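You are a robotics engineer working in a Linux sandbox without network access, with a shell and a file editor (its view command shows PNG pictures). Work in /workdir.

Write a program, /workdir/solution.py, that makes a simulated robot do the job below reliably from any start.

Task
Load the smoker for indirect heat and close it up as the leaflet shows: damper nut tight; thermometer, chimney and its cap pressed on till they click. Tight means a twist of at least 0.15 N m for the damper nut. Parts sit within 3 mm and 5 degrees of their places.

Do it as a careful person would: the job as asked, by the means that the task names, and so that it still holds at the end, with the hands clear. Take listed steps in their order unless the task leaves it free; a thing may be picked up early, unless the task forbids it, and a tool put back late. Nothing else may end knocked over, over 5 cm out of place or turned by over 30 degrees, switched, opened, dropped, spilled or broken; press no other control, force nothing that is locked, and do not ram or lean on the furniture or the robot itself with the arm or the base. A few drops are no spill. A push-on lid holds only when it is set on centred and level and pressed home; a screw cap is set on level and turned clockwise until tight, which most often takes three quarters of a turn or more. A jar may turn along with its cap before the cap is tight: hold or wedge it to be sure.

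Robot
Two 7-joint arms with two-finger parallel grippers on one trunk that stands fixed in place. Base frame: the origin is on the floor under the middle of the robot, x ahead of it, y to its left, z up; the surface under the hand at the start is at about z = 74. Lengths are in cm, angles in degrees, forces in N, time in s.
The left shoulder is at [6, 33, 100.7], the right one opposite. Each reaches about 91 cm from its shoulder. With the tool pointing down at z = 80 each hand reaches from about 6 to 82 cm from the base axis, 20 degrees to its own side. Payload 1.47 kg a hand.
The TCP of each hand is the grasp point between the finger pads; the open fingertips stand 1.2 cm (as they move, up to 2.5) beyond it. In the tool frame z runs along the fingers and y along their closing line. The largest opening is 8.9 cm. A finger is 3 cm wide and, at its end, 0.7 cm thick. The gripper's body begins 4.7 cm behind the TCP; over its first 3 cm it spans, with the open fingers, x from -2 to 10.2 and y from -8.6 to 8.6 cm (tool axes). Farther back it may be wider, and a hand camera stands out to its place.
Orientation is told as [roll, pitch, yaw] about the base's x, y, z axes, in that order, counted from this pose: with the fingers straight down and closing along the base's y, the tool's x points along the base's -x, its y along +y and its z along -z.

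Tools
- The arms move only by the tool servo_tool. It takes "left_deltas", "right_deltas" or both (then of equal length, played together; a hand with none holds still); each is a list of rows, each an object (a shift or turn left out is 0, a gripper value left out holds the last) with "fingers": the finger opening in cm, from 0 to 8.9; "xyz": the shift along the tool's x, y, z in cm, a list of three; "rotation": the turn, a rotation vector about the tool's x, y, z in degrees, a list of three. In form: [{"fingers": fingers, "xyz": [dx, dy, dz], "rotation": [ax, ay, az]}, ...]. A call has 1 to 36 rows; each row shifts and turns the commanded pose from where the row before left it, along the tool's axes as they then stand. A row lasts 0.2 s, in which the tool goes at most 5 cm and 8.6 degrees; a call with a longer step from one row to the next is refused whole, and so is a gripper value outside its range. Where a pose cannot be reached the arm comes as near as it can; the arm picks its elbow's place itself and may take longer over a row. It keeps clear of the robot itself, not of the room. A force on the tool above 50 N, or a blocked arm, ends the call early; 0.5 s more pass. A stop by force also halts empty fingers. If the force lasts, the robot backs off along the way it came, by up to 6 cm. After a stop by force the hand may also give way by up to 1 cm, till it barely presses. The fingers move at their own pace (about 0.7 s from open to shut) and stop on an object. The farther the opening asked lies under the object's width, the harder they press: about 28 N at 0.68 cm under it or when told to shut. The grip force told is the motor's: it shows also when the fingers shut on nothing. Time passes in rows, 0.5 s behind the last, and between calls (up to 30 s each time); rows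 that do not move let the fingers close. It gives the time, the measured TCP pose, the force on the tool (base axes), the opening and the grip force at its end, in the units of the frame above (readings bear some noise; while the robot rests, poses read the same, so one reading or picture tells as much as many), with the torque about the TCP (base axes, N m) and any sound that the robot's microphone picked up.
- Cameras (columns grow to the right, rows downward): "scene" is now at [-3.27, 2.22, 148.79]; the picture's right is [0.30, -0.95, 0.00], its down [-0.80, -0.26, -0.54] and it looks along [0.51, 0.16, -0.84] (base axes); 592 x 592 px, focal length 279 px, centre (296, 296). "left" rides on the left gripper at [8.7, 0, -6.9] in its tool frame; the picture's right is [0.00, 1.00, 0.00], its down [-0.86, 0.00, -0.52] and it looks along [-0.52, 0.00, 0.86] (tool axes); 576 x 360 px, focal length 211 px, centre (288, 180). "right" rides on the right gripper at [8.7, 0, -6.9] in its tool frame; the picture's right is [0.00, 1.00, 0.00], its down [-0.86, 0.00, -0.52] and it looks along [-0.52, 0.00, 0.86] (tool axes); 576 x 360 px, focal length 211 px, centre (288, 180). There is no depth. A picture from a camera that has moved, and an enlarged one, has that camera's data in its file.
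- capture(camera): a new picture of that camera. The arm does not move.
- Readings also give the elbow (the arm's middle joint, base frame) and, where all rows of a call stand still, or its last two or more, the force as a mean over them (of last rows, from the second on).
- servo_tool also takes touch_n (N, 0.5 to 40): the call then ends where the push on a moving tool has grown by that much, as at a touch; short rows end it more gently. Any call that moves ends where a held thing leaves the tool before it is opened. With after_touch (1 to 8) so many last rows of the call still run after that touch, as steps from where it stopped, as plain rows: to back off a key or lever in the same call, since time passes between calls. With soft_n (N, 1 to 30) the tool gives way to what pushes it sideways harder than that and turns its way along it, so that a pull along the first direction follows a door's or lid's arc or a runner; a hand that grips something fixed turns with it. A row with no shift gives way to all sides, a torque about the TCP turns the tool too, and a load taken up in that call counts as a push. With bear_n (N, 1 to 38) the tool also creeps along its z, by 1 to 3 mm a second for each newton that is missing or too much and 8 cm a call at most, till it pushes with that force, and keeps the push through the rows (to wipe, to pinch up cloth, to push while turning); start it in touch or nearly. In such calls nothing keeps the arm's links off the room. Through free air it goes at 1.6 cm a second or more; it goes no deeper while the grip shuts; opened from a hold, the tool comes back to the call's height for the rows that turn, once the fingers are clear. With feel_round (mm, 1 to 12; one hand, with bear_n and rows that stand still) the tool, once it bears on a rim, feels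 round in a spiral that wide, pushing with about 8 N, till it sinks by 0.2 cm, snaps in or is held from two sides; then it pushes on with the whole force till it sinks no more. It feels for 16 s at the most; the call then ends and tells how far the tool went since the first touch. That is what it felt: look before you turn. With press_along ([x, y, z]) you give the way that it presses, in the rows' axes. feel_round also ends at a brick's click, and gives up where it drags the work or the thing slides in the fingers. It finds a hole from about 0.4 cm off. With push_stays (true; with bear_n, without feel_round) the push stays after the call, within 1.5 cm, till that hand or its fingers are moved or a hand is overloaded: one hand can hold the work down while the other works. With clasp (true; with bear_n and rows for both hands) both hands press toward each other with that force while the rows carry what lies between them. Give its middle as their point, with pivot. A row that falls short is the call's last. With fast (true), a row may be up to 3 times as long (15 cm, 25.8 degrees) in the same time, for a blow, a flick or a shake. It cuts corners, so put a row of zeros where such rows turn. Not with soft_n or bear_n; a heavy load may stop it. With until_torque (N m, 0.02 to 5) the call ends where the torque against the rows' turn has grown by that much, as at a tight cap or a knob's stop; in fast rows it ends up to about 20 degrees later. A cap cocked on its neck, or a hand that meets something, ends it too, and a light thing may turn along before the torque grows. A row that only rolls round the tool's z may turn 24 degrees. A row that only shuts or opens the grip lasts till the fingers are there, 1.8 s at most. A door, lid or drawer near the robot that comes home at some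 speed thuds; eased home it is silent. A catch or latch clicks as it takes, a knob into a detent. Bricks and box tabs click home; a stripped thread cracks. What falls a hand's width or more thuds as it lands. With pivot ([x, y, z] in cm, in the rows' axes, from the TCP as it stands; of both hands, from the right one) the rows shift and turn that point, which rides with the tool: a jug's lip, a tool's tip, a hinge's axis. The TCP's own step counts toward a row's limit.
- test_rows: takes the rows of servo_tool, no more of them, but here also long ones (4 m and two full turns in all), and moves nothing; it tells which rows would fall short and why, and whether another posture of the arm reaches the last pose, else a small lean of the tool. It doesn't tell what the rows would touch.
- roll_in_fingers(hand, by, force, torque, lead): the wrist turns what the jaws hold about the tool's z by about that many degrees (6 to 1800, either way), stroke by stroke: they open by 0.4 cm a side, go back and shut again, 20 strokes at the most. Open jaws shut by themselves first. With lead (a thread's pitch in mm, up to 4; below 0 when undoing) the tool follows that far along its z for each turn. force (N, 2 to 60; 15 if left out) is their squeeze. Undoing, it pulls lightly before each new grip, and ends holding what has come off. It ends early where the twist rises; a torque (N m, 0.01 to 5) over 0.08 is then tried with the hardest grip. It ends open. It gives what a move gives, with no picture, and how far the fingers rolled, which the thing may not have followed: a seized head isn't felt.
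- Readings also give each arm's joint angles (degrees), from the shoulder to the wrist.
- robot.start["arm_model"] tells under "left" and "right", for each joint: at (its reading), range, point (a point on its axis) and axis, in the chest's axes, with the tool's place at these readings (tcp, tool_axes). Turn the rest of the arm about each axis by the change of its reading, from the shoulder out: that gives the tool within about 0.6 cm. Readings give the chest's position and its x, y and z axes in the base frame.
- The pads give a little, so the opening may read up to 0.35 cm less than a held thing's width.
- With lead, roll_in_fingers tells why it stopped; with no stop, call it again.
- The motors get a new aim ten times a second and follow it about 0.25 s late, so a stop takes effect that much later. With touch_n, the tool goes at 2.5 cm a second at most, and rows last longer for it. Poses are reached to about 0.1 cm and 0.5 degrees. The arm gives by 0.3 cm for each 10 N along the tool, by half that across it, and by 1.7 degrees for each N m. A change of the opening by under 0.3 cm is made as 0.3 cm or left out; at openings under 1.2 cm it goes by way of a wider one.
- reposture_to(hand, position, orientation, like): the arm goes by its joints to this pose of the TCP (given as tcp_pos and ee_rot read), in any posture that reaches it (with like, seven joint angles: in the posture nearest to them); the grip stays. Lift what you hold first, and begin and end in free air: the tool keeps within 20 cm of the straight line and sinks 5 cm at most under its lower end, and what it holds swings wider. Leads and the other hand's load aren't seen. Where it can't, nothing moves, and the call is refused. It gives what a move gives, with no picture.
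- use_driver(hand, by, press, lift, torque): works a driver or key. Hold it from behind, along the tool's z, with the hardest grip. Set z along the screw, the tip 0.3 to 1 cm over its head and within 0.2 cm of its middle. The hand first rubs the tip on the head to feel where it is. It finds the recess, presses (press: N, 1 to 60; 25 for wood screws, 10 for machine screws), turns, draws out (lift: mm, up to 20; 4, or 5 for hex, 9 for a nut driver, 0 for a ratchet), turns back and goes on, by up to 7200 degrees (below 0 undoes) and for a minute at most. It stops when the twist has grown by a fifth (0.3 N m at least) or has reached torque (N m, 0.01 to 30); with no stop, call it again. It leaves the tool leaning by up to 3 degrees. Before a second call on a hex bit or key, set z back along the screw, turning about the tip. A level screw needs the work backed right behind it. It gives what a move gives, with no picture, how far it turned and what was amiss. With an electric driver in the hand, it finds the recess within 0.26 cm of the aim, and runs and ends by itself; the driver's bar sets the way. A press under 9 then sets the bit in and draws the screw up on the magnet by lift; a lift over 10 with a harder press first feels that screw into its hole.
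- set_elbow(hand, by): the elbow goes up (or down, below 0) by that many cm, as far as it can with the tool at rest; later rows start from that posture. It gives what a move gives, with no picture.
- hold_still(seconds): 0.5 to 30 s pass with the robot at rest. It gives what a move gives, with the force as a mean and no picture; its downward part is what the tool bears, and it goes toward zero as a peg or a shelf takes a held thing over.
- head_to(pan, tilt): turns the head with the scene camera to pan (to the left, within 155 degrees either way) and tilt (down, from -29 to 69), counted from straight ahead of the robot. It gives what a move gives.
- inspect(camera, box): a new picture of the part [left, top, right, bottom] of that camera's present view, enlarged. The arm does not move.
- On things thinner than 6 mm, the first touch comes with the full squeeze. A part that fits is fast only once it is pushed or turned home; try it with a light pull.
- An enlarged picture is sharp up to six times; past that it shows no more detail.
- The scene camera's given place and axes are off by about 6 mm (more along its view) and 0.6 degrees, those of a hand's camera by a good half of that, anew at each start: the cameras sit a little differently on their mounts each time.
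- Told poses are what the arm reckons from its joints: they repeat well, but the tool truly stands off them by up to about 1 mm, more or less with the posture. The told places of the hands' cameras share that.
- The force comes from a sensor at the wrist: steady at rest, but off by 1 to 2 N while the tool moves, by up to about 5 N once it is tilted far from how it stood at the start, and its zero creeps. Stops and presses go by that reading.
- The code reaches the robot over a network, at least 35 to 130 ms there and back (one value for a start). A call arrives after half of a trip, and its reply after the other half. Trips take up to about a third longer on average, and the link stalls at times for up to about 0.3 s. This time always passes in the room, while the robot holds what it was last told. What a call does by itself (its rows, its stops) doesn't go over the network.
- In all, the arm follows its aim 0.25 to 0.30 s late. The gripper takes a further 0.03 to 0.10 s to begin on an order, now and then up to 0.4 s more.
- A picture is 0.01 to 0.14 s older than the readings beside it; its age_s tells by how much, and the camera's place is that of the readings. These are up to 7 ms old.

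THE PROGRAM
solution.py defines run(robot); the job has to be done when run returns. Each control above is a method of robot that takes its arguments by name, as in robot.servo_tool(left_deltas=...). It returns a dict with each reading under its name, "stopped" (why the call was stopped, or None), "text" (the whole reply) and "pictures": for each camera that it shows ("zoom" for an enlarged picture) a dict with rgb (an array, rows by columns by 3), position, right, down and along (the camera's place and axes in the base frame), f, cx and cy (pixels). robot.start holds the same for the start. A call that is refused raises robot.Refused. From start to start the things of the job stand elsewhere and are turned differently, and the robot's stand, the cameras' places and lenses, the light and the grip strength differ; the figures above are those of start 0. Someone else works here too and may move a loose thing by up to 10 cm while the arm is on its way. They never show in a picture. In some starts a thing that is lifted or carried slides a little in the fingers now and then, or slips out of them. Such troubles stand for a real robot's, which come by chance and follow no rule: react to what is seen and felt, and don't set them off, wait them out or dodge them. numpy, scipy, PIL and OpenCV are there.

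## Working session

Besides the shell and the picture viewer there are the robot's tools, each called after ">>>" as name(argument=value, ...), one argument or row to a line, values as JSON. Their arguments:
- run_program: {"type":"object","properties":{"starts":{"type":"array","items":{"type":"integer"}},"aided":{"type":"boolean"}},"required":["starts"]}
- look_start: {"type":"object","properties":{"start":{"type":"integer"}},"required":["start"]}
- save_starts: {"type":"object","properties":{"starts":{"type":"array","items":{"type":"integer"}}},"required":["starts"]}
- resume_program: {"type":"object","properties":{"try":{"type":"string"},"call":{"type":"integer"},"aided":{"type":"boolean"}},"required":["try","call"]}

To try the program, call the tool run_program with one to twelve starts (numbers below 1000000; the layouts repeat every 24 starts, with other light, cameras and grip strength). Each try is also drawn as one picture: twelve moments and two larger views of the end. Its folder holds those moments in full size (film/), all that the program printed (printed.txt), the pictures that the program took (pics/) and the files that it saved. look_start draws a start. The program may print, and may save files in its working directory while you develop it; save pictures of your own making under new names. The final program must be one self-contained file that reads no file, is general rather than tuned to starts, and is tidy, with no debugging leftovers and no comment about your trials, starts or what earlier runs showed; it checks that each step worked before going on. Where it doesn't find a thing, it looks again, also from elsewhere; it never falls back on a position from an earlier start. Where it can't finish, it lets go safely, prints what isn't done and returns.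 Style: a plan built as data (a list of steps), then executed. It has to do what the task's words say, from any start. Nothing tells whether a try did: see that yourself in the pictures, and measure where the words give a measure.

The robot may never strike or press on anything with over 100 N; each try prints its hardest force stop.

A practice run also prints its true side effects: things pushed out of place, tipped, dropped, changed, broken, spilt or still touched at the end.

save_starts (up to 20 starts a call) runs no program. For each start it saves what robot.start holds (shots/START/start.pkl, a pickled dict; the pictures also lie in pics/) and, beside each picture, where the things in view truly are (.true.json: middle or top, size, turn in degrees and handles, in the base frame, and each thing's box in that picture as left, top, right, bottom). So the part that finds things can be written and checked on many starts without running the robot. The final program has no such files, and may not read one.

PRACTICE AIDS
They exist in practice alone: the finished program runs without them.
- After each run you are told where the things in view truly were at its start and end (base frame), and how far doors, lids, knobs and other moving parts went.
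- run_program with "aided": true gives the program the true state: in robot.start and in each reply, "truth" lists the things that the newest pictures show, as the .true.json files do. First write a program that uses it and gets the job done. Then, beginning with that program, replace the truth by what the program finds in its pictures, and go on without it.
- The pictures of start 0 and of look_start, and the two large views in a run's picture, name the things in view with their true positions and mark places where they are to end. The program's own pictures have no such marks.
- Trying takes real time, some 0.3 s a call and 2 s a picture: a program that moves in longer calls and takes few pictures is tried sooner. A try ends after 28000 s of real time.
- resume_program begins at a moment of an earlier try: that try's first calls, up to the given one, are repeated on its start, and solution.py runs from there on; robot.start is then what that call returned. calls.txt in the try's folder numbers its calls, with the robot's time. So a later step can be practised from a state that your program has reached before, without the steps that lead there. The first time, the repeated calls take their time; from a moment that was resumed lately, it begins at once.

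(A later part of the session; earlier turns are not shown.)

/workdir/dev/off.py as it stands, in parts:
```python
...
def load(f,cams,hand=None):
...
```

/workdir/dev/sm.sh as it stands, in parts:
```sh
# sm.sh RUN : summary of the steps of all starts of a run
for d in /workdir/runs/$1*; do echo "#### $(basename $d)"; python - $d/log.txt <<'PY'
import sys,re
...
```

```bash
cd /workdir; cat src/50_planning.py
```

```text
# ---------------------------------------------------------------------------------------- planning

MAX_TILT = 70                     # of the tool near the bench
CRUISING = TABLE + 11.5           # over the top of every loose thing
HEAD_ROOM = 2.5                   # the hand comes straight down to a part, and leaves it, from at least this height


class Relief:
    """The height of the things that stand about (the bench is the first): coarsely, or finely close to a point."""

    def __init__(self, things, close_to=None):
        middle, half, self.cell = ((55, 10), 90, 0.5) if close_to is None else (close_to[:2], 32, 0.1)
        self.bench, self.low = things[0], np.array(middle) - half
        self.heights = np.full((int(2 * half / self.cell),) * 2, TABLE, np.float32)
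        self.widened = {}
        for thing in [*things[1:], Thing(SURROUNDINGS, self.bench.pose), Thing(PILLARS, frame())]:
            shape = thing.kind.hollow or thing.kind.shape
            for solid, planes in zip(shape.solids, shape.planes):
                self.add(apply(thing.pose, solid), planes @ inverse(thing.pose))

    def add(self, solid, planes):
        cells = (solid[:, :2] - self.low) / self.cell
        first = np.maximum(cells.min(0).round().astype(int), 0)
        last = np.minimum(cells.max(0).round().astype(int) + 1, len(self.heights))
        if np.all(last > first):
            inside = np.zeros(last - first, np.uint8)
            cv2.fillConvexPoly(inside, cv2.convexHull(((cells - first)[:, ::-1] * 16).round().astype(np.int32)), 1, shift=4)
            index = np.argwhere(inside) + first
            roof = planes[planes[:, 2] > 0.15]
            tops = (-((self.low + self.cell * index) @ roof[:, :2].T + roof[:, 3]) / roof[:, 2]).min(1)
            self.heights[tuple(index.T)] = np.maximum(self.heights[tuple(index.T)], np.minimum(tops, solid[:, 2].max()))

    def depth(self, x, y, z, margin):
        """For each row of points, how far the deepest lies under the top of what stands within the margin of it."""
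        size = 2 * round(margin / self.cell) + 1
        if size not in self.widened:
            self.widened[size] = cv2.dilate(self.heights, cv2.getStructuringElement(cv2.MORPH_ELLIPSE, (size, size)))
        i, j = (np.clip((c - np.float32(low)) / self.cell + 0.5, 0, len(self.heights) - 1).astype(np.int32)
                for c, low in zip((x, y), self.low))
        return (self.widened[size][i, j] - z).max(1)

    def lift(self, poses, points, margin):
        """How far each pose would have to rise for the points to clear everything, with a margin sideways."""
        return np.concatenate([[]] + [self.depth(*spread_out(poses[first:first + 200], points), margin)
                                      for first in range(0, len(poses), 200)])

    def top(self, point, margin=0):
        return self.lift(frame(*point[:2])[None], np.zeros((1, 3)), margin)[0]

    def arm_lift(self, arm, poses):
        x, y, z = arm.links(poses)
        return self.depth(x, y, np.where(x > 21, z, np.inf), 6) + 5

    def hand_lift(self, poses, opening, margin):
        fingers, hand = finger_points(round(opening, 1))
        return np.maximum(self.lift(poses, fingers, margin) + 0.1, self.lift(poses, hand, margin + 0.4) + 0.5)


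def shelf_room(bench, poses, points):
    """How far the points keep from the shelf and the leaflet at each of the poses."""
    x, y, z = spread_out(inverse(bench.pose) @ poses, points)
    return np.max([21.9 + 0.31 * np.maximum(z - 19, 0) - x, np.abs(y) - 22.4, 15.5 - z], axis=0).min(1)


def sweep_poses(arm, start, end):
    """Poses from start to end; the tool turns the way that the last joint allows."""
    yaws = [arm.heading(pose)[0] for pose in (start, end)]
    leans = [motion_of(pose @ DOWN @ frame(yaw=-yaw)) for pose, yaw in zip((start, end), yaws)]
    change = leans[1] - leans[0]
    count = int(max(length(change[:3]) / 2.5, np.hypot(length(change[3:]), yaws[1] - yaws[0]) / 7.5)) + 1
    return [twist(leans[0] + share * change) @ frame(yaw=yaws[0] + share * (yaws[1] - yaws[0])) @ DOWN
            for share in np.linspace(0, 1, count + 1)]


def route(arm, relief, start, end, opening, load=None):
    """Poses that lead from start to end over everything known; None if there are none.

    load holds the points of what the hand carries, in the tool frame. Where it can, a long way also clears
    whatever may have been put in it unseen. Where the shelf is in the way the hand first draws back to a line,
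    and the less room there is, the closer together the poses lie.
    """
    points = np.vstack([hand_points(opening), *([] if load is None else [load[::2]])])
    ends = np.array([start, end])
    allowed, room = max(1.15, *arm.strain(ends) + 0.05), shelf_room(relief.bench, ends, points).min() - 0.1
    cautions = [(2, CRUISING), (2, 0), (1, 0), (0.5, 0)][0 if length((end - start)[:2, 3]) > 6 else 1:]
    for (margin, floor), (line, aside) in product(cautions, [(99, 0), *product((14, 8, 4, 0, -6, -12), (0, 12, -12))]):
        backs = [min(relief.bench.pose[0, 3] + line - pose[0, 3], 0) for pose in (start, end)]
        if line < 99 and not any(backs):
            continue
        stops = [start, *(frame(back, aside * (back < 0)) @ pose for back, pose in zip(backs, (start, end))), end]
        poses = np.array([pose for a, b in zip(stops, stops[1:]) if max(gap(a, b)) > 1e-3
                          for pose in sweep_poses(arm, a, b)] or [end])
        high = poses.copy()
        high[:, 2, 3] += np.maximum(floor - spread_out(poses, points)[2].min(1), 0)
        spare = (arm.strain(high) < 1) & (shelf_room(relief.bench, high, points) > 3)
        needed = poses[:, 2, 3] + np.maximum(relief.lift(poses, points, margin) + 0.75 * margin, relief.arm_lift(arm, poses))
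        needed[[0, -1]] = np.maximum(needed[[0, -1]], poses[[0, -1], 2, 3])
        needed = np.maximum(maximum_filter1d(needed, 3), spare * high[:, 2, 3])
        poses[:, 2, 3] = np.maximum(poses[:, 2, 3], np.minimum(np.maximum.accumulate(needed),
                                                              np.maximum.accumulate(needed[::-1])[::-1]))
        least = 0.8 * margin if margin > 0.5 else min(0.4, room)
        if arm.strain(poses).max() < allowed and shelf_room(relief.bench, poses, points).min() > least:
            poses = pace(start, [*poses, end], 1.4 * margin, 4 * margin)
            if shelf_room(relief.bench, np.array(poses), points).min() > least:
                return poses
    return None


@lru_cache
def grips_of(hold):
    """The tool poses of a hold, in the part's frame, as it closes and as it carries; and their costs."""
    grips = []
    for (i, point), (j, depth), pitch, roll, spin, side in product(enumerate(hold.points), enumerate(hold.depths),
                                                                   hold.pitches, hold.rolls, hold.spins, hold.sides):
        if side * pitch * (90.5 - abs(pitch)) > 0 or not side:
            square = frame(*point, spin) @ DOWN @ turn(x=hold.slant) @ turn(y=pitch)
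            inward = frame(side, 0, depth - fingertip(hold.width))
            closing = square @ turn(x=roll) @ inward
            cost = 0.2 * i + 0.4 * j ** 2 + min(abs(pitch), 60) / 40 + abs(roll) / (5 if hold.squares else 12) + abs(side)
            cost += hold.price
            grips.append((closing, square @ inward if hold.squares else closing, cost))
    return [np.array(column) for column in zip(*grips)]


@lru_cache
def touches_of(kind, opening):
    """The tool poses, in a part's frame, that set the fingertips on the middle of its top; and their costs.

    A tool that leans meets a blunt top with the lowest edge of its fingertips, and a pointed one with their face.
    """
    poses, costs = [], []
    for pitch, roll, spin in product(steps(-60, 60, 10), (0,) if opening else steps(-24, 24, 8), (0, 90)):
        lean = frame(*kind.shape.middle[:2], kind.shape.corners[:, 2].max(), spin) @ DOWN @ turn(y=pitch) @ turn(x=roll)
        contact = (0, 0, -0.48 * length(lean[2, :2])) if kind is CAP else np.sign(lean[2, :3].round(2)) * (1.35, 0.6, 0)
        poses.append(lean @ frame(*contact) @ frame(z=-fingertip(opening)))
        costs.append(abs(pitch) / 30 + abs(roll) / 20)
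    return np.array(poses), np.array(costs)


def all_round(kind, pose, tools):
    """Tool poses in a part's frame, for each turn in which the part looks the same at a pose."""
    return (pose @ kind.symmetries[None] @ tools[:, None]).reshape(-1, 4, 4)


class Transfer(NamedTuple):
    cost: float
    arm: Arm
    part: Thing
    origin: np.ndarray            # where it lies
    hold: Hold
    grip: np.ndarray              # the tool in the part's frame as it closes
    carry: np.ndarray             # and as it carries the part
    opening: float                # of the fingers on their way down to the part
    goal: np.ndarray              # the part's pose at the end, as the grip suits it
    drop: float

    @property
    def ends(self):
        """The tool's poses as it grips and as it lets go."""
        return self.origin @ self.grip, raised(self.goal @ self.carry, self.drop)


def release_opening(width):
    return max(width + 0.55, 1.4)


def ease(arms, relief, poses, opening):
    """For each arm, what the poses cost it; infinity where they are out of the question."""
    above = raised(poses, HEAD_ROOM)
    strain = np.array([np.where(relief.arm_lift(arm, poses) > 0, 9, np.maximum(arm.strain(poses), arm.strain(above) - 0.1))
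                       for arm in arms])
    room, fine = np.zeros(len(poses)), strain.min(0) < 1
    room[fine] = np.minimum(*(shelf_room(relief.bench, tried[fine], hand_points(opening)) for tried in (poses, above)))
    cost = np.interp(room, (0.6, 1.2, 3), (4.5, 2, 0)) + (tilt_of(poses @ DOWN) / 40) ** 2 + 2 * strain ** 2
    return np.where((strain < 1) & (room > 0.6), cost, np.inf)


class Site:
    """A part among the other things, as the gripper has to fit round it at a spot."""

    def __init__(self, arms, things, part, spot):
        self.arms, self.things, self.part, self.spot = arms, things, part, spot
        others = [thing for thing in things if thing is not part]
        self.coarse, self.fine = Relief(others), Relief(others, spot)

    @cached_property
    def with_part(self):
        return Relief(self.things, self.spot)

    def pick_costs(self, poses, width):
        """What it costs each arm to grip at the poses, and how wide to open for it."""
        costs, opening = np.full((len(self.arms), len(poses)), np.inf), np.zeros(len(poses))
        left = np.flatnonzero(tilt_of(poses @ DOWN) <= MAX_TILT)
        eased = costs.copy()
        eased[:, left] = ease(self.arms, self.coarse, poses[left], min(width + 1.8, 8.8))
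        left = np.flatnonzero(np.isfinite(eased.min(0)))
        left = left[self.fine.hand_lift(poses[left], width, 0.1) <= 0]
        for room, margin, price in ((0.9, 0.5, 0), (0.6, 0.3, 0.5), (1.3, 0.3, 0.7), (0.35, 0.1, 1.5), (0.9, 0.1, 1.5)):
            wide = min(max(width + 2 * room, 1.3), 8.8)
            clear = self.with_part.hand_lift(poses[left], wide, margin) <= 0
            costs[:, left[clear]], opening[left[clear]] = eased[:, left[clear]] + price, wide
            left = left[~clear]
        return costs, opening

    def place_costs(self, poses, width, max_tilt):
        """What it costs each arm to let go at the poses, and from how much higher it has to do that."""
        price, drop = np.full(len(poses), np.inf), np.zeros(len(poses))
        left = np.flatnonzero(tilt_of(poses @ DOWN) <= max_tilt)
        left = left[np.min([arm.strain(poses[left]) for arm in self.arms], axis=0) < 1.1]
        for margin, extra in ((0.1, 2), (0.3, 0.5), (0.5, 0)):
            lift = np.maximum(*(self.fine.hand_lift(poses[left], wide, margin) for wide in (width, release_opening(width))))
            left, lift = left[lift <= self.part.kind.may_drop], np.maximum(lift[lift <= self.part.kind.may_drop], 0)
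            better = extra + 2.5 * lift < price[left]
            price[left[better]], drop[left[better]] = (extra + 2.5 * lift)[better], lift[better]
        costs, left = np.tile(price, (len(self.arms), 1)), np.flatnonzero(np.isfinite(price))
        lifted = poses[left]
        lifted[:, 2, 3] += drop[left]
        costs[:, left] += ease(self.arms, self.coarse, lifted, release_opening(width))
        return costs, drop

    def touch_costs(self, poses, opening):
        """What it costs each arm to get right to the poses."""
        costs, drop = self.place_costs(poses, opening, MAX_TILT)
        return np.where(drop > 0, np.inf, costs)


def transfers(arms, part, goals, things, max_tilt):
    """The ways to take a part from where it lies to one of the goal poses, which lie at one spot."""
    here, there = Site(arms, things, part, part.middle), Site(arms, things, part, goals[0][:3, 3])
    found, ups = [], part.kind.symmetries[:, 2, 2]
    overturned = np.where(part.sided & (np.outer(ups, ups) < 0), np.inf, 0)
    for hold in part.kind.holds:
        closing, carrying, costs = grips_of(hold)
        closing, carrying = (part.kind.symmetries[None] @ poses[:, None] for poses in (closing, carrying))
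        pick, opening = here.pick_costs(part.pose @ closing.reshape(-1, 4, 4), hold.width)
        pick, opening = pick.reshape(len(arms), len(costs), -1), opening.reshape(len(costs), -1)
        useful = np.flatnonzero(np.isfinite(pick).any(axis=(0, 2)))
        for goal in goals if len(useful) else ():
            place, drop = there.place_costs(goal @ carrying[useful].reshape(-1, 4, 4), hold.width, max_tilt)
            place, drop = place.reshape(len(arms), len(useful), -1), drop.reshape(len(useful), -1)
            place += abs(tilt_of(goal) - tilt_of(goals[0])) / 4
            for (a, arm), (u, g) in product(enumerate(arms), enumerate(useful)):
                pairs = pick[a, g, :, None] + place[a, u] + overturned
                if np.isfinite(pairs.min()):
                    pairs += np.abs(arm.heading(part.pose @ closing[g])[0][:, None] - arm.heading(goal @ carrying[g])[0]) / 300
                    i, j = np.unravel_index(pairs.argmin(), pairs.shape)
                    found.append(Transfer(costs[g] + pairs[i, j], arm, part, part.pose, hold, closing[g, i], carrying[g, i],
                                          opening[g, i], goal @ carrying[g, j] @ inverse(carrying[g, i]), drop[u, j]))
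    return found


def ways_from(pose, distance, headings):
    """For each heading, some poses along a level way that ends at a distance from a pose."""
    return [np.array([frame(*share * distance * np.array([np.cos(heading), np.sin(heading)])) @ pose
                      for share in (0.25, 0.5, 0.75, 1)]) for heading in np.radians(headings)]


def looking_at(point, distance, heading, elevation):
    """The tool pose whose camera looks at a point, from a heading and down by an elevation."""
    tool = frame(yaw=heading) @ turn(y=elevation - 58.8) @ DOWN
    camera = tool @ CAMERA_MOUNT
    return frame(*(point - distance * camera[:3, 2] - camera[:3, 3])) @ tool
```

View /tmp/m.png

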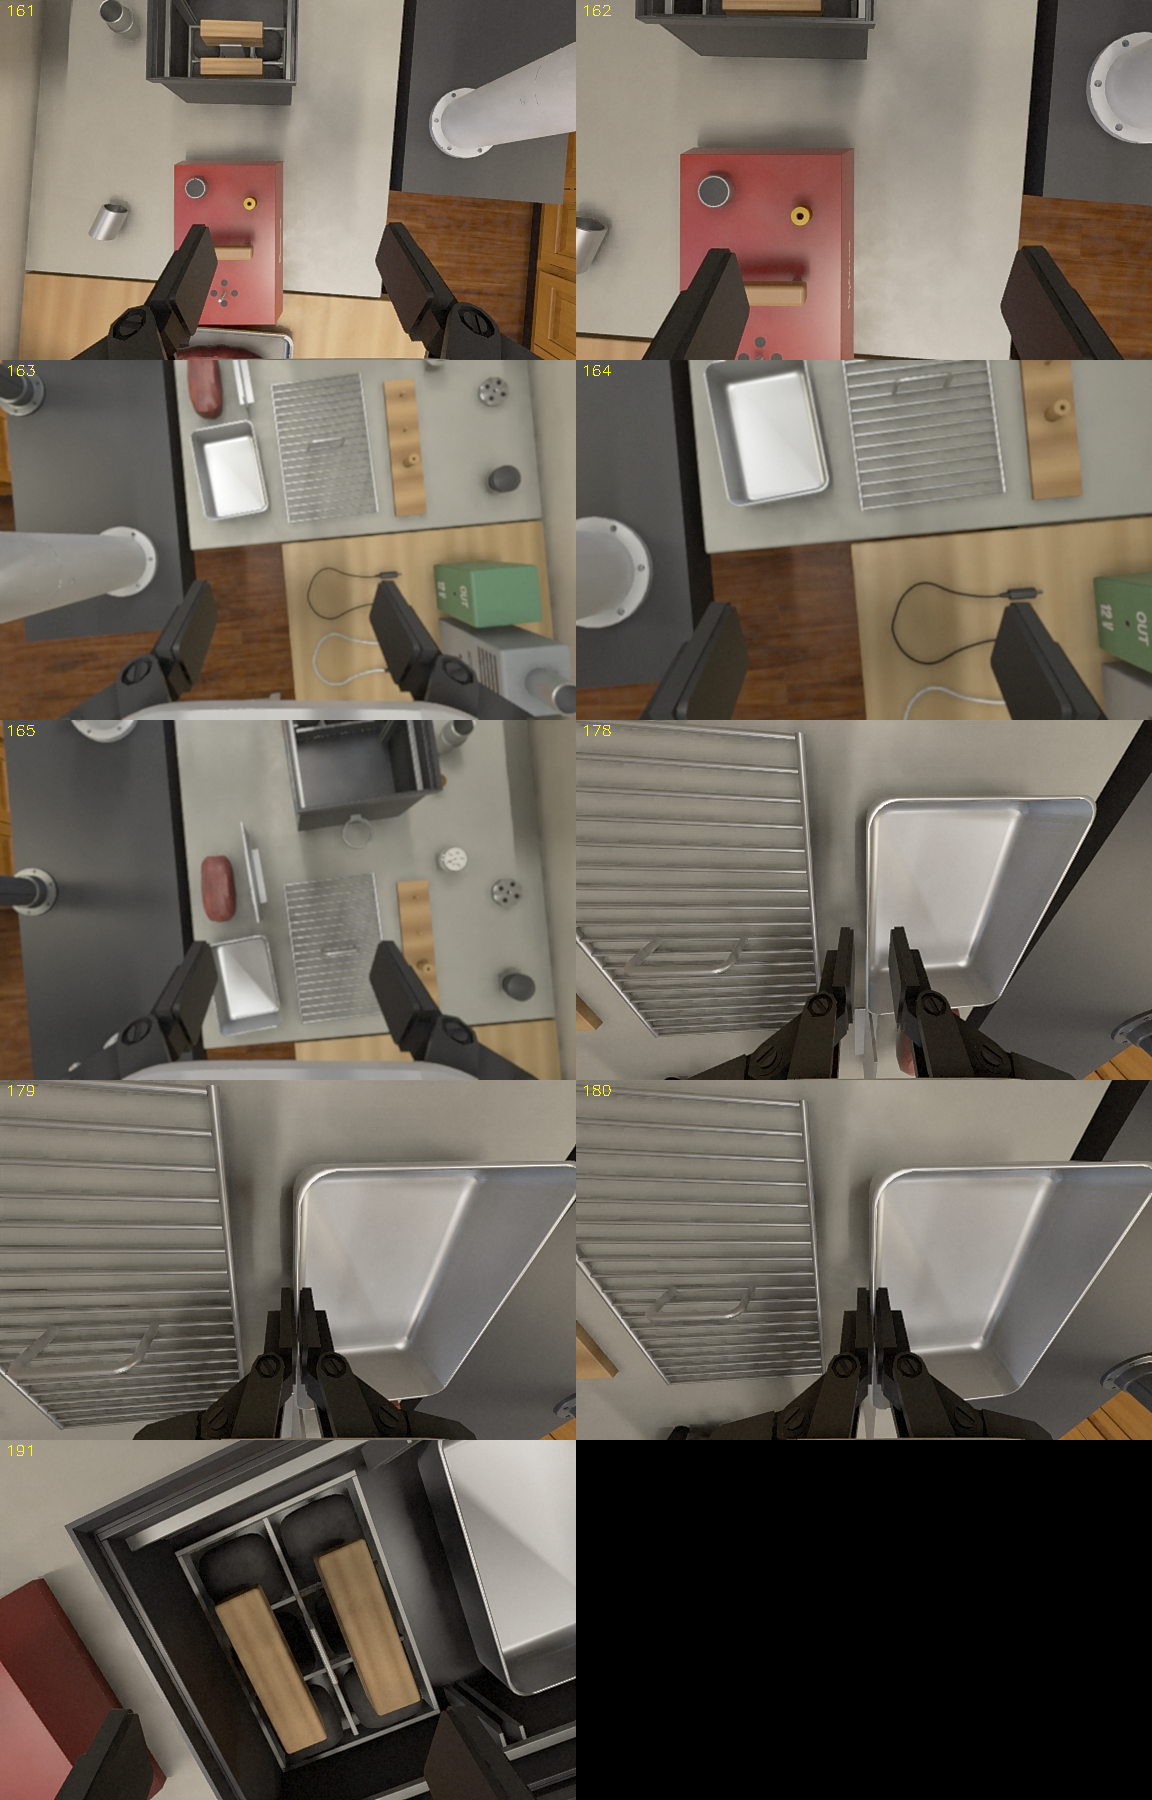

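```bash
cd /workdir; cat src/20_models.py | sed -n 95,268p; cat dev/fake.py dev/off.py
```

```text
    bars = [rod((1.42 * k, -8.3, 0.29), (1.42 * k, 8.3, 0.29), 0.12) for k in range(-9, 10)]
    sides = [rod((-13, 8.36 * s, 0.28), (13, 8.36 * s, 0.28), 0.16) for s in BOTH]
    posts = [rod((0, 3.03 * s, 0.3), (0, 3.03 * s, 3), 0.2) for s in BOTH]
    return Shape(bars + sides + posts + [rod((0, -2.4, 3.52), (0, 2.4, 3.52), 0.2)], spacing=0.8)


def cap_shape():
    hat = np.vstack([cylinder(2.4, 1.95, 2.76), circle(0.48, 3.6)])
    return Shape([cylinder(1.55, 0, 0.96), cylinder(1.96, 0.96, 1.17), cylinder(1.24, 1.17, 1.95), hat])


def steps(first, last, step):
    return tuple(sorted(np.arange(first, last + step / 2, step), key=abs))


PIPE_LENGTH = 5.3
SHAPES = {
    "board": Shape([block(-12.2, 12.2, -2.75, 2.75, 0, 0.8), cylinder(0.9, 0.8, 3, 3),
                    *(cylinder(0.24, 0.8, 1.8, x, sides=12) for x in (-2.9, -9.25))]),
    "briquette": Shape([lump(2.12, 2.12, 1.4, 0.69, 0.47)]),
    "meat": Shape([lump(2.85, 6, 2, 0.58, 0.63)]),
    "baffle": Shape([block(-0.14, 0.14, -8, 8, 0, 6.34), block(-1.3, 1.3, -5, 5, 0, 0.3)]),
    "pan": Shape([np.vstack([oblong(5.36, 7.68, 4.17, 1.25), oblong(4.87, 7.25, 0, 1)])]),
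    "grate": grate_shape(),
    "cup": Shape([cylinder(1.96, 0, 4.5), cylinder(2.35, 2.24, 2.66)], [circle(1.8, 4.5)]),
    "damper": Shape([cylinder(2.64, 0, 0.8, sides=12)], vent_holes(0, 0.8) + [circle(0.37, 0.8, sides=12)]),
    "nut": Shape([cylinder(0.75, 0, 0.55), cylinder(1.3, 0.55, 1.6)], [circle(0.3, 1.6, sides=12)]),
    "thermometer": Shape([cylinder(0.22, 0, 2.05, sides=12), cylinder(1.95, 2.05, 2.9), cylinder(2.15, 2.9, 3.1)],
                         [circle(1.89, 3.1)]),
    "pipe": Shape([cylinder(1.95, 0, PIPE_LENGTH)], [circle(1.65, 0), circle(1.65, PIPE_LENGTH)]),
    "cap": cap_shape(),
}
HALF_TURN = (frame(), frame(yaw=180))
LEANS, ANY_PITCH, ANY_SIDE = steps(-30, 30, 10), steps(-165, 180, 15), (0, 0.9, -0.9)
OVERTURNING = (157.5, -157.5)     # the pitches with which a part that lies on its head can be laid on its side

# The bench, with its origin in the middle of its top: the shelf and leaflet over it, and what stands round it.
OVERHANG = [block(21.9, 32.8, -22.4, 22.4, 15.5, 16.9),
            np.vstack([block(22.7, 32.8, -21, 21, 17, 17), block(32, 32.8, -21, 21, 47, 47)])]
BENCH_EDGES = walls([(32.8 + t, 49 + t, 0) for t in (-0.3, 0.6)])
SURROUNDINGS = Kind("surroundings", Shape([
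    block(32.8, 60, -120, 120, 0, 90), block(-18, 12, 55.5, 80, 0, 6.5), block(13, 33, 66, 120, 0, 32),
    block(-33, 13, 77, 120, 0, 16), block(10, 24, -120, -55, 0, 20)], spacing=50))
PILLARS = Kind("pillars of the arms", Shape([cylinder(8, 0, 110, 6, 33 * s, 12) for s in BOTH], spacing=50))

BENCH = Kind("bench", Shape([block(-32.8, 32.8, -49, 49, -3, 0), *OVERHANG], spacing=1.0))
BOARD = Kind("fittings board", SHAPES["board"], (0, 0.25, -0.3), mistakes=HALF_TURN,
             details=Shape([cylinder(0.9, 0.8, 3, 3)]))
FIREBOX = Kind("firebox", firebox_shape(), (-1.2, 0, 0.05), mistakes=HALF_TURN,
               details=Shape([cylinder(2.4, 6, 6.6, 16.33)], [circle(2.1, 6.6, 16.33)]))
BASKET = Kind("charcoal basket", basket_shape(), (0.2, 0, 0.06), fold=2,
              holds=[Hold(((0, 0, 5),), 0.27, 1, (1.5, 1, 0.6), LEANS, spins=(90,))])
BRIQUETTE = Kind("briquette", SHAPES["briquette"], (-1.0, 0, 0.06), fold=4, flips=(frame(), upside_down(2.8)),
                 may_drop=3.4, may_tip=14,
                 holds=[Hold(((0, 0, 1.4),), 4.28, 0.55, (0.9, 0.8, 0.5), pitches, rolls, squares=False, price=price)
                        for pitches, rolls, price in ((LEANS, (0,), 0), (LEANS, steps(-24, 24, 6), 4),
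                                                      ((45, -45, 60, -60, 75, -75), (0,), 8))])
STICK = Kind("hickory stick", Shape([block(-1.18, 1.18, -4.48, 4.48, 0, 2.36)]), (-0.05, 0.21, -0.29), fold=2, may_drop=1.6,
             flips=[frame(z=1.18) @ turn(y=90 * k) @ frame(z=-1.18) for k in range(4)],
             holds=[Hold(tuple((0, y, 1.2) for y in (0, 1.8, -1.8, 3.6, -3.6)), 2.4, 1, depths, LEANS, rolls, (90,))
                    for depths, rolls in (((0.7, 0.1, -0.5), (0, 10, -10)), ((0.7, 0.15, -0.2), (20, -20)),
                                          ((-0.05,), (25, -25)))])
PAN = Kind("drip pan", SHAPES["pan"], (0.4, 0, 0.08), fold=2,
           hollow=Shape(walls([(5.3 - t, 7.65 - t, z) for t in (0, 0.2) for z in (0, 4.2)])),
           holds=[Hold(((5.22 * s, 0, 3.2),), 0.27, 1, (1.3, 0.8, 0.4), LEANS, spins=(90,), slant=-5 * s) for s in BOTH])
BAFFLE = Kind("heat baffle", SHAPES["baffle"], (-0.1, 0, 0.04), fold=2,
              holds=[Hold(tuple((0, y, 5.4) for y in steps(-4, 4, 2)), 0.27, 1, (1.5, 1, 0.5), LEANS, steps(-12, 12, 6), (90,))])
GRATE = Kind("cooking grate", SHAPES["grate"], (-0.1, 0, 0.02), fold=2,
             mistakes=[frame(1.42 * k) for k in range(-2, 3)], details=Shape(SHAPES["grate"].solids[-3:]),
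             holds=[Hold(((0, 0, 3.57),), 0.5, 1, (1.4, 1), LEANS, spins=(90,))])
MEAT = Kind("brisket", SHAPES["meat"], (-0.63, 0.55, -0.03), fold=2, may_drop=0.3,
            holds=[Hold(tuple((0, y, 2) for y in steps(-1, 1, 1)), 5.72, 0.3, (1.4, 1, 0.6), LEANS, steps(-18, 18, 6), (90,),
                        squares=False)])
LID = Kind("lid", lid_shape(), (-0.75, 0.62, 0.03), mistakes=HALF_TURN,
           holds=[Hold(((0, 0, 9.6),), 1.8, 2, (1.5, 1), LEANS, spins=(90, 270))])
CUP = Kind("grease cup", SHAPES["cup"], (-0.6, 0, 0.03), fold=0, may_drop=1.7,
           holds=[Hold(((0, 0, 3.9),), 3.92, 0.55, (1, 0.7, 0.4, 0), steps(-172.5, 180, 7.5), sides=ANY_SIDE)])
DAMPER = Kind("vent damper", SHAPES["damper"], (-0.2, 0, 0.04), fold=4, flips=(frame(), upside_down(0.8)),
              holds=[Hold(((0, 0, 0.4),), 5.1, 0.6, (0.25, 0.05, -0.15), steps(-40, 40, 10), spins=(15, 45, 75), sides=ANY_SIDE)])
NUT = Kind("damper nut", SHAPES["nut"], (-0.45, 0.2, -0.75), fold=0, rests=(frame(), lying(SHAPES["nut"], 50)),
           holds=[Hold(((0, 0, 1.1),), 2.58, 0.6, (0.65, 0.3, 0), ANY_PITCH + OVERTURNING, sides=ANY_SIDE)])
THERMOMETER = Kind("thermometer", SHAPES["thermometer"], (0.15, 0, 0.03), fold=0,
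                   rests=(frame(), lying(SHAPES["thermometer"], 49)),
                   holds=[Hold(((0, 0, 2.7),), 4.3, 1, (0.9, 0.6, 0.3), ANY_PITCH),
                          Hold(((0, 0, 2.7),), 4.3, 1, (0.1, -0.05), OVERTURNING, sides=ANY_SIDE)])
PIPE = Kind("chimney pipe", SHAPES["pipe"], (-0.25, 0, 0.05), fold=0, flips=(frame(), upside_down(PIPE_LENGTH)),
            rests=(frame(), lying(SHAPES["pipe"], 90)), straddle=2.5,
            holds=[Hold(((0, 0, 3.6), (0, 0, 2.7)), 3.9, 1, (1.2, 0.7, 0.35), steps(-172.5, 180, 7.5)),
                   Hold(((0, 0, PIPE_LENGTH / 2),), PIPE_LENGTH, 1, (0.8, 0.2, -0.6), slant=90)])
CAP = Kind("chimney cap", SHAPES["cap"], (-0.86, 0, 0.03), fold=0, rests=(frame(), lying(SHAPES["cap"], 66)),
           holds=[Hold(((0, 0, 2.35),), 4.75, 1, (1, 0.7, 0.4), ANY_PITCH)])


@dataclass(eq=False)
class Thing:
    kind: Kind
    pose: np.ndarray
    support: float = 0.0          # how well its edges showed when it was last fitted
    base: "Thing" = None          # what it has been put in or on
    found: bool = True
    lost_at: np.ndarray = None    # where it was last missed
    fast: bool = False            # whether it has clicked into place
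    sided: bool = False           # whether its like ends have been told apart
    views: tuple = ()             # the best views of it since it last moved
    trace: tuple = None           # its edges as the camera of the hand that holds it has seen them

    @property
    def middle(self):
        return apply(self.pose, self.kind.shape.middle)

    @property
    def stack(self):
        """What it rests on, from the bottom up, and itself."""
        return [*(self.base.stack if self.base else []), self]


def nearest_turn(kind, pose, like):
    """Of the poses in which a part looks the same as in the given one, the nearest to another."""
    if kind.fold:
        turns = pose @ kind.symmetries
    else:
        turns = np.array([pose @ flip @ frame(yaw=yaw_of(inverse(pose @ flip) @ like)) for flip in kind.flips])
    return turns[np.argmax(np.einsum("nij,ij->n", turns[:, :3, :3], like[:3, :3]))]


# The gripper, in the tool frame.

def fingertip(opening):
    """How far the fingertips stand beyond the TCP."""
    return np.sqrt(5.5 ** 2 - (opening / 2 - 0.86) ** 2) - 2.96


def finger_solids(opening):
    tip, half = fingertip(opening), opening / 2
    swing = np.arcsin((half - 0.9) / 5.5) + np.radians(23)
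    knuckle = np.array([3.5 + 5.1 * np.sin(swing), -9.1 + 5.1 * np.cos(swing)])
    disc = circle(0.62, 0, sides=8)[:, :2]
    pad = [(half + y, tip - z) for y, z in ((0, 0), (0.7, 0), (1.4, 1.2), (1.4, 3.9), (0, 4.3))]
    links = [*pad[3:], (half + 2.5, tip - 5), *(disc + (half + 2.6, tip - 6.1)), *(disc + knuckle), (3.5, -9.1)]
    return [np.array([[x * width, y * side, z] for y, z in section for x in BOTH])
            for section, width in ((pad, 1.5), (links, 1.3)) for side in BOTH]


def finger_edges(opening):
    """Points on the outline of the fingers as the hand camera sees it, and the directions there."""
    tip, half = fingertip(opening), opening / 2
    lines = np.array([((-1, half, tip - 0.2), (1, half, tip - 0.2)), ((-1.37, half, tip - 0.4), (-1.37, half, tip - 3.6)),
                      ((1.36, half + 0.25, tip), (1.36, half + 0.5, tip)),
                      ((1.5, half + 0.78, tip - 0.3), (1.5, half + 0.78, tip - 1.1))])
    start, end = np.concatenate([lines, lines * (1, -1, 1)]).transpose(1, 0, 2)
    return np.linspace(start, end, 8).reshape(-1, 3), np.tile(unit(end - start), (8, 1))


@lru_cache
def finger_points(opening):
    """Points on the fingers, and coarser ones on the rest of the hand."""
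    solids = finger_solids(opening)
    return (np.vstack([skin(solid, 0.3) for solid in solids[:2]]),
            np.vstack([skin(solid, 1.0) for solid in solids[2:]] + [HAND_POINTS]))


def hand_points(opening):
    """Coarse points all over the hand."""
    fingers, rest = finger_points(round(opening, 1))
    return np.vstack([fingers[::8], rest])


PALM = np.vstack([block(-2.4, 2.4, -4.2, 4.2, -4.4, -4.4), block(-3.7, 3.7, -5.2, 5.2, -7, -7)])
HAND_SOLIDS = [PALM, block(-3.7, 3.7, -5.2, 5.2, -15.4, -7), block(-5.7, -3.3, -1.8, 1.8, -11.7, -8),
               np.vstack([block(7.4, 10.9, -1.5, 1.5, -9.8, -7.4), block(8.8, 9.9, -1.5, 1.5, -6.4, -6.4),
                          block(3, 3, -1.5, 1.5, -14, -9)]),
               cylinder(4.7, -30, -15.4, sides=16)]
HAND_POINTS = np.vstack([skin(solid, spacing) for solid, spacing in zip(HAND_SOLIDS, (1, 2, 1.2, 1, 3.5))])
CAMERA_MOUNT = np.array([[0, -0.8557, -0.5174, 8.67], [1, 0, 0, 0], [0, -0.5174, 0.8557, -6.9], [0, 0, 0, 1]])
"""offline planner harness: kinematic fake robot, no vision"""
import sys,pickle,time,json
sys.path.insert(0,'/workdir/dev')
import sol
from sol import *
from off import NAMES,truth,tool_of
import smalltruth
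np.set_printoptions(precision=2,suppress=True,linewidth=160)
S0=pickle.load(open('/workdir/runs/016_start24/start0.pkl','rb'))
K={k.name:k for k in list(NAMES.values())+[BENCH]}
class Fake:
    class Refused(Exception): pass
    def __init__(s): s.start=dict(S0); s.P={h:PARKED[h].copy() for h in HANDS}; s.w={h:8.9 for h in HANDS}; s.start.update(s.read()); s.rows=0
    def read(s):
        r={'stopped':None,'text':''}
        for h,P in s.P.items():
            r[h+'_tcp_pos']=P[:3,3].tolist(); r[h+'_ee_rot']=Rotation.from_matrix((P@DOWN)[:3,:3]).as_euler('xyz',degrees=True).tolist(); r[h+'_grip_width']=s.w[h]; r[h+'_gripper_force']=10; r[h+'_elbow']=[0,0,125]; r[h+'_joint angles']=[0]*7
        return r
    def servo_tool(s,**k):
        for h in HANDS:
            for row in k.get(h+'_deltas',[]):
                s.rows+=1
                s.P[h]=s.P[h]@twist(np.r_[row.get('xyz',[0,0,0]),row.get('rotation',[0,0,0])]); s.w[h]=row.get('fingers',s.w[h])
        return s.read()
    def test_rows(s,**k): return {}
    def reposture_to(s,**k): return s.read()
def restore(path):
    st=pickle.load(open(path,'rb')); job=Job(Fake(),PLAN); I=job.scene.inventory
    for t,x in zip(I,st['things']): t.pose,t.support,t.base,t.found=x[1],x[2],None if x[3] is None else I[x[3]],x[4]
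    return job
def world(s):
    if s>=12:
        T=[Thing(K[n],p) for n,p in pickle.load(open(f'/workdir/dev/known/world{s}.pkl','rb'))]
        job=Job(Fake(),PLAN); job.scene.inventory=T; job.scene.bench=T[0]
        return job
    kn,_=pickle.load(open(f'/workdir/dev/known/known{s}.pkl','rb'))
    T=[Thing(K[n],p) for n,p in kn if K[n] is not PIPE]; x,y,z,yaw=smalltruth.S[s][3]
    T.append(Thing(PIPE,frame(x,y,74,yaw+90)@PIPE.rests[1]))
    if not any(t.kind is CAP for t in T):
        x,y,z,yaw=smalltruth.S[s][4]; T.append(Thing(CAP,frame(x,y,74,yaw)@CAP.rests[1]))
    for t in T: straighten(t)
    job=Job(Fake(),PLAN); job.scene.inventory=T; job.scene.bench=T[0]
    return job
PUTS=[s for s in PLAN if hasattr(s,'place')]
"""offline helpers"""
import sys,pickle,json,time,glob
sys.path.insert(0,'/workdir/dev')
from sol import *
from geo import sheet
import smalltruth
np.set_printoptions(precision=2,suppress=True,linewidth=160)
def tool_of(t,e):
    T=frame(*t); T[:3,:3]=Rotation.from_euler('xyz',e,degrees=True).as_matrix()@np.diag([-1.,1,-1]); return T
ST={}
def load(f,cams,hand=None):
    d=pickle.load(open(f,'rb'))
    for h,(t,e,w) in d['tcp'].items():
        if np.linalg.norm(np.array(t)-d['position'])<12:
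            import os
            st=os.path.dirname(f)+'/start.pkl'
            if not os.path.exists(st): st='/workdir/shots/0/start.pkl'
            if st not in ST: ST[st]=pickle.load(open(st,'rb'))
            S=ST[st]; cams[h].shift=S['pictures'][h]['position']-(tool_of(S[h+'_tcp_pos'],S[h+'_ee_rot'])@CAMERA_MOUNT)[:3,3]
            v=View(d,cams[h],w); v.hand=h; v.opening=w; v.rgb=d['rgb']; v.name=f; return v
NAMES={'smoker firebox':FIREBOX,'charcoal basket':BASKET,'charcoal briquette':BRIQUETTE,'hickory stick':STICK,'heat baffle':BAFFLE,'drip pan':PAN,'cooking grate':GRATE,'peppered brisket piece':MEAT,'smoker lid':LID,'vent damper':DAMPER,'grease cup':CUP,'damper nut':NUT,'lid thermometer':THERMOMETER,'chimney pipe':PIPE,'chimney cap':CAP,'fittings board':BOARD}
def truth(s):
    out=[]
    for t in json.load(open(f'/workdir/runs/007_start{s}/truth.json')):
        k=NAMES.get(t['name'])
        if k and k not in(CUP,NUT,THERMOMETER,PIPE,CAP): out.append((k,np.array(t['centre']),t['yaw']))
    for k,t in zip((CUP,NUT,THERMOMETER,PIPE,CAP),smalltruth.S[s]): out.append((k,np.array(t[:3]),t[3]))
    return out
def overlay(v,things,gamma=.7,scale=1,others=None,crop=None,col=(0,255,0)):
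    rgb=np.clip((v.image/16)**2,0,255)
    im=cv2.resize((255*(rgb/255.)**gamma).astype(np.uint8),None,fx=scale,fy=scale,interpolation=cv2.INTER_CUBIC); allp=[]
    for t in things:
        e=visible_edges(t,[v],things if others is None else others,2000).get(v)
        if e is None: continue
        uv=(v.project(apply(t.pose,e[0]))[0]+.5)*scale-.5; allp.append(uv)
        for u in uv: cv2.circle(im,tuple(np.round(u*16).astype(int)),8,col,-1,cv2.LINE_AA,4)
    c,_=cv2.findContours(cv2.resize(v.blind,None,fx=scale,fy=scale,interpolation=cv2.INTER_NEAREST),cv2.RETR_LIST,cv2.CHAIN_APPROX_SIMPLE); cv2.drawContours(im,c,-1,(0,160,255),1)
    if crop and allp:
        uv=np.vstack(allp); a=np.maximum(uv.min(0)-crop,0).astype(int); b=(uv.max(0)+crop).astype(int); im=im[a[1]:b[1],a[0]:b[0]]
    return im
def loadv(run,i,st=None):
    d=pickle.load(open(f'{run}/v{i:03d}.pkl','rb')); p=d['picture']; p['rgb']=cv2.imdecode(p['rgb'],1)
    c=Camera(d['shift']); c.offset=d['offset'] if st is None else st['cams'][0 if d['hand']=='left' else 1][1]
    v=View(p,c,d['opening']); v.id=i; v.d=d; return v
KINDS={k.name:k for k in list(NAMES.values())+[BENCH]}
def things_of(v): return [Thing(KINDS[n],p) for n,p in v.d['things']]
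```

```bash
cd /workdir; cat dev/vv.py; sed -i 's#/workdir/runs/$1\*#/workdir/runs/$1#' dev/sm.sh; cat > /tmp/v2.py <<'E'
import sys,pickle,cv2,numpy as np
run=sys.argv[1]; ims=[]
for i in sys.argv[2:]:
    d=pickle.load(open(f'/workdir/runs/{run}/v{int(i):03d}.pkl','rb')); im=cv2.imdecode(d['picture']['rgb'],1)[:,:,::-1].copy()
    im=cv2.resize(im,(576,360)); cv2.putText(im,i,(4,14),0,.5,(0,255,255)); ims.append(im)
while len(ims)%2: ims.append(ims[0]*0)
cv2.imwrite('/tmp/m.png',np.vstack([np.hstack(ims[i:i+2]) for i in range(0,len(ims),2)]))
E
cp /tmp/v2.py dev/v2.py; python dev/v2.py 035_start2 162 163 164 165 179 191; sed -n 330,527p src/30_vision.py
```

```text
"""vv.py RUN ids... : montage of saved views"""
import sys,pickle,cv2,numpy as np,glob
d=sorted(glob.glob(f'/workdir/runs/{sys.argv[1]}*'))[-1]; ims=[]
for i in sys.argv[2:]:
    v=pickle.load(open(f'{d}/v{int(i):03d}.pkl','rb')); im=cv2.imdecode(v['picture']['rgb'],1)
    im=cv2.resize((255*(im/255.)**.7).astype(np.uint8),(576,360)); cv2.putText(im,i,(5,15),0,.5,(255,255,0)); ims.append(im)
while len(ims)%2: ims.append(ims[0]*0)
cv2.imwrite('/tmp/m.png',np.vstack([np.hstack(ims[k:k+2]) for k in range(0,len(ims),2)])[...,::-1])
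            flat = cv2.warpPerspective(blurred, warp, self.size[::-1], flags=cv2.WARP_INVERSE_MAP | cv2.INTER_LINEAR)
            valid = cv2.warpPerspective(free, warp, self.size[::-1], flags=cv2.WARP_INVERSE_MAP | cv2.INTER_NEAREST)
            ahead = (x - eye[0]) * view.pose[0, 2] + (y - eye[1]) * view.pose[1, 2] + (z - eye[2]) * view.pose[2, 2] > 2
            steep = (eye[2] - z) ** 2 / ((x - eye[0]) ** 2 + (y - eye[1]) ** 2 + (eye[2] - z) ** 2)
            weight = (cv2.erode(valid, None) * ahead * steep ** 2).astype(np.float32)
            dx, dy = cv2.Sobel(flat, cv2.CV_32F, 0, 1) / 8, cv2.Sobel(flat, cv2.CV_32F, 1, 0) / 8
            xx, yy, xy = (cv2.transform(p, np.ones((1, 3))) for p in (dx * dx, dy * dy, dx * dy))
            energy = xx + yy + 15
            total += weight[..., None] * np.dstack([(xx - yy) / energy, 2 * xy / energy, view.tones(flat)])
            weights += weight
        cos, sin = (cv2.GaussianBlur(total[..., k] / (weights + 0.1), None, 0.7) for k in (0, 1))
        doubled = 2 * np.pi * np.arange(self.TURNS) / self.TURNS
        return ([np.float32(np.cos(a)) * cos + np.float32(np.sin(a)) * sin for a in doubled],
                total[..., 2:] / (weights[..., None] + 1e-6))

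    def gather(self, total, plane, point):
        """Adds what the plane holds at an offset from each cell."""
        shifts = np.round(point[:2] / self.cell).astype(int)
        if np.all(np.abs(shifts) < self.size):
            to = tuple(slice(max(-s, 0), n - max(s, 0)) for s, n in zip(shifts, self.size))
            source = tuple(slice(max(s, 0), n - max(-s, 0)) for s, n in zip(shifts, self.size))
            total[to] += plane[source]

    def candidates(self, kind, rest, count, yaws=None):
        """The likeliest poses of a kind that lies in a rest pose (which holds its height), with their scores."""
        shape = kind.shape
        points, along, span = shape.outline(apply(inverse(rest), apply(rest, shape.middle) + (0, 0, 300)))
        points, along = apply(rest, points), along @ rest[:3, :3].T
        span = span * (np.abs(along[:, 2]) < 0.8)
        chosen = np.searchsorted(np.cumsum(span), (np.arange(90) + 0.5) / 90 * span.sum())
        points, along = points[chosen], along[chosen]
        tops = apply(rest, shape.middle + 0.7 * (top_points(kind, rest)[::4] - shape.middle))
        height = np.percentile(points[:, 2], 70)
        likeness = tone_match(kind, self.level(height)[1])
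        if yaws is None:
            arc = 360 if rest[2, 2] < 0.99 else 360 / kind.fold if kind.fold else 0
            yaws = np.linspace(0, arc, int(arc / min(15, 133 * self.cell / shape.radius)) + 1, endpoint=False)
        best, best_yaw = np.full(self.size, -1, np.float32), np.zeros(self.size, np.float32)
        for yaw in yaws:
            edges, tones = np.zeros(self.size, np.float32), np.zeros(self.size, np.float32)
            directions = np.arctan2(along[:, 1], along[:, 0]) + np.radians(yaw + 90)
            for point, direction in zip(apply(frame(yaw=yaw), points), directions):
                self.gather(edges, self.level(point[2])[0][round(direction / np.pi * self.TURNS) % self.TURNS], point)
            for point in apply(frame(yaw=yaw), tops):
                self.gather(tones, likeness, point)
            score = (edges / len(points) + 0.05) * tones / len(tops)
            best_yaw[score > best] = yaw
            np.maximum(best, score, out=best)
        peaks = np.argwhere(best == cv2.dilate(best, np.ones((9, 9), np.uint8)))
        peaks = peaks[np.argsort(-best[tuple(peaks.T)])[:count]]
        return [(best[i, j], frame(*(self.low + self.cell * np.array([i, j])), 0, best_yaw[i, j]) @ rest) for i, j in peaks]


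def find_bench(views):
    """Of the rectangles whose edges the views show, the one that is palest within against without."""
    def paleness(pose, beyond):
        x, y = 32.8 + beyond, 49 + beyond
        line = np.linspace([(-x, -y, 0), (-x, -y, 0), (-x, y, 0)], [(-x, y, 0), (0, -y, 0), (0, y, 0)], 40)
        return tone_match(BENCH, np.vstack([view.tones_at(apply(pose, line.reshape(-1, 3))) for view in views])).mean()

    guesses = Sweep(views, (15, -60), (100, 80)).candidates(BENCH, frame(z=TABLE), 20, [0])
    bench = Thing(BENCH, max(guesses, key=lambda guess: guess[0] * (paleness(guess[1], -1.2) - paleness(guess[1], 1.2)))[1])
    fit([bench], views)
    return bench.pose


def overlap(a, b):
    """The larger share of one thing that lies within the other's hull."""
    if length(a.middle - b.middle) > a.kind.shape.radius + b.kind.shape.radius:
        return 0.0
    shares = []
    for one, other in ((a, b), (b, a)):
        points, planes = one.kind.shape.surface, other.kind.shape.hull_planes
        points = apply(inverse(other.pose) @ one.pose, points[::len(points) // 150 + 1])
        shares.append(np.mean((points @ planes[:, :3].T + planes[:, 3]).max(1) < -0.1))
    return max(shares)


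def best_views(views, point, count):
    """The views that show a point from nearest and steepest."""
    def worth(view):
        ray = view.eye - point
        return view.shows(point + block(-2, 2, -2, 2, 0, 0)).mean() * view.focal * ray[2] / (ray @ ray)
    return sorted(views, key=worth, reverse=True)[:count]


def fixtures(bench):
    return [apply(bench.pose, solid) for solid in OVERHANG + BENCH_EDGES + SURROUNDINGS.shape.solids[1:]]


def lookalikes(thing):
    """A thing in its pose, and in those that a sweep may have taken for it."""
    poses = [thing.pose @ mistake for mistake in thing.kind.mistakes]
    if thing.kind.fold == 0 and tilt_of(thing.pose) > 5:
        poses.append(frame(*thing.middle, 180) @ frame(*-thing.middle) @ thing.pose)
    return [Thing(thing.kind, pose) for pose in poses]


def search(kinds, views, known, area, floors, least):
    """Finds things of the listed kinds between the two corners of an area, if their merit reaches least.

    floors lists the level surfaces that they may lie on, as (the thing it belongs to, height).
    """
    solid = [t for t in known if all(t is not owner for owner, _ in floors) and t.kind is not BENCH]
    sweep, options = Sweep(views, *area, [apply(t.pose, t.kind.shape.hull) for t in solid] + fixtures(known[0])), []
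    for kind in dict.fromkeys(kinds):
        guesses = [(score, Thing(kind, pose)) for (owner, height), rest in product(floors, kind.rests)
                   for score, pose in sweep.candidates(kind, raised(rest, height), 20)
                   if lies_over(apply(pose, kind.shape.middle), owner)]
        guesses = [thing for _, thing in sorted(guesses, key=lambda guess: -guess[0])
                   if all(overlap(thing, other) < 0.15 for other in solid)]
        for guess in guesses[:kinds.count(kind) + (2 if kind.shape.radius > 6 else 7)]:
            near = best_views(views, guess.middle, 5)
            options += [weigh(trial, near, known) for trial in lookalikes(guess)]
            if any(owner.kind is BOARD and lies_over(guess.middle, owner) for owner, _ in floors):
                options.append(weigh(guess, near, known, ANY_WAY))
    found, missing = [], list(kinds)
    for merit, thing in sorted(options, key=lambda option: -option[0]):
        if merit > least and thing.kind in missing and all(overlap(thing, other) < 0.15 for other in found + solid):
            found.append(thing)
            missing.remove(thing.kind)
    return found


def hunt(kind, views, known, relief, area, heights):
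    """Guesses at a thing of a kind that lies any way on the relief, with its foot at one of the heights."""
    loose = [apply(t.pose, t.kind.shape.hull) for t in known if t.kind.shape.radius < 7 and not t.base]
    sweep, guesses = Sweep(views, *area, loose + fixtures(known[0]), 0.3 if kind.shape.radius < 7 else 0.6), []
    for rest, height in product(kind.falls, heights):
        scores, poses = map(np.array, zip(*sweep.candidates(kind, raised(rest, height), 40)))
        body, spots = apply(rest, kind.shape.surface), poses @ inverse(rest)
        resting = (relief.lift(spots, body * (0.7, 0.7, 1), 0) < 0.6) & (relief.lift(spots, body, 0.5) > -0.9)
        guesses += [(score, Thing(kind, pose)) for score, pose in zip(scores[resting], poses[resting])]

    def judge(guess, reach):
        near = best_views(views, guess.middle, 5)
        merit, thing = weigh(guess, near, known, ANY_WAY, reach)
        witnesses = sum(support_of(thing, visible_edges(thing, [view], known)) > 0.25 for view in near)
        buried = relief.top(thing.middle) > thing.middle[2] + 0.3
        return merit * (1 if witnesses > 1 else 0.6) * (not buried), thing

    options = []
    for _, guess in sorted(guesses, key=lambda guess: -guess[0]):
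        rivals = sum(length(guess.middle - other.middle) < 2 for _, other in options)
        if len(options) < 40 and rivals < 8 and lies_over(guess.middle, known[0]):
            options += [judge(trial, 1) for trial in (lookalikes(guess) if kind.small else [guess])]
    options = [judge(trial, 0.7) for _, thing in sorted(options, key=lambda option: -option[0])[:6] for trial in lookalikes(thing)]
    return [replace(thing, support=merit) for merit, thing in options if merit > 0.25]


def weigh(thing, views, known, spread=ON_TABLE, reach=0.7):
    """Fits a guess, and returns its merit with it."""
    fit([thing], views, known, spread, reach)
    merit = thing.support * tone_match(thing.kind, tone_of(thing, views, known)) ** 0.5
    if thing.kind.details:
        details = Thing(Kind("details", thing.kind.details), thing.pose)
        merit *= 0.7 + 0.6 * support_of(details, visible_edges(details, views, [*known, thing]))
    return merit * (1 if spread is ON_TABLE else 0.9), thing


def lies_over(point, owner):
    shape = owner.kind.shape
    beyond = np.abs(apply(inverse(owner.pose), point) - shape.middle) - np.ptp(shape.corners, axis=0) / 2
    return np.all(beyond[:2] < ((0, 10) if owner.kind is BENCH else 2))


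def straighten(thing):
    """Turns a round thing about its own axis so that its y lies level, as grips on a lying part need it."""
    if thing.kind.fold == 0 and np.hypot(*thing.pose[2, :2]) > 0.05:
        thing.pose = thing.pose @ frame(yaw=np.degrees(np.arctan2(thing.pose[2, 1], thing.pose[2, 0])))


def pose_freely(thing, views, known, heights):
    """Fits a small thing that may lie any way, trying many tilts; a rest on one of the heights is preferred."""
    kind, earlier, options = thing.kind, thing.pose, []
    for tilt in (0, 25, 50, 75, 100, 130, 180):
        for heading in np.arange(0, 360, 45 if 0 < tilt < 180 else 360):
            lean = frame(yaw=heading) @ turn(y=tilt) @ frame(yaw=yaw_of(thing.pose) - heading)
            guess = Thing(kind, frame(*thing.middle) @ lean @ frame(*-kind.shape.middle))
            fit([guess], views, known, ANY_WAY, 0.8, most=80)
            options.append(guess)
    options = sorted(options, key=lambda guess: -guess.support)[:4]
    for guess in options:
        fit([guess], views, known, ANY_WAY, 0.3)
    best = max(options, key=lambda guess: guess.support)
    thing.pose, thing.support, merit = best.pose, 0.93 * best.support, 0.93 * best.support
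    for guess, flip, rest, height in product(options[:2], kind.flips, kind.rests, heights):
        pose = guess.pose @ flip
        heading = np.degrees(np.arctan2(pose[1, 2], pose[0, 2])) if tilt_of(rest) else yaw_of(pose)
        resting = Thing(kind, frame(*guess.middle[:2], height, heading) @ rest)
        nearness = 1 - max(abs(tilt_of(pose) - tilt_of(rest)) / 12, abs(resting.middle[2] - guess.middle[2]) / 0.5)
        if nearness > 0:
            fit([resting], views, known, ON_TABLE, 0.3)
            if resting.support * (1 + 0.3 * nearness) > merit:
                thing.pose, thing.support, merit = resting.pose, resting.support, resting.support * (1 + 0.3 * nearness)
    if thing.sided:
        thing.pose = nearest_turn(kind, thing.pose, earlier)
    straighten(thing)
```

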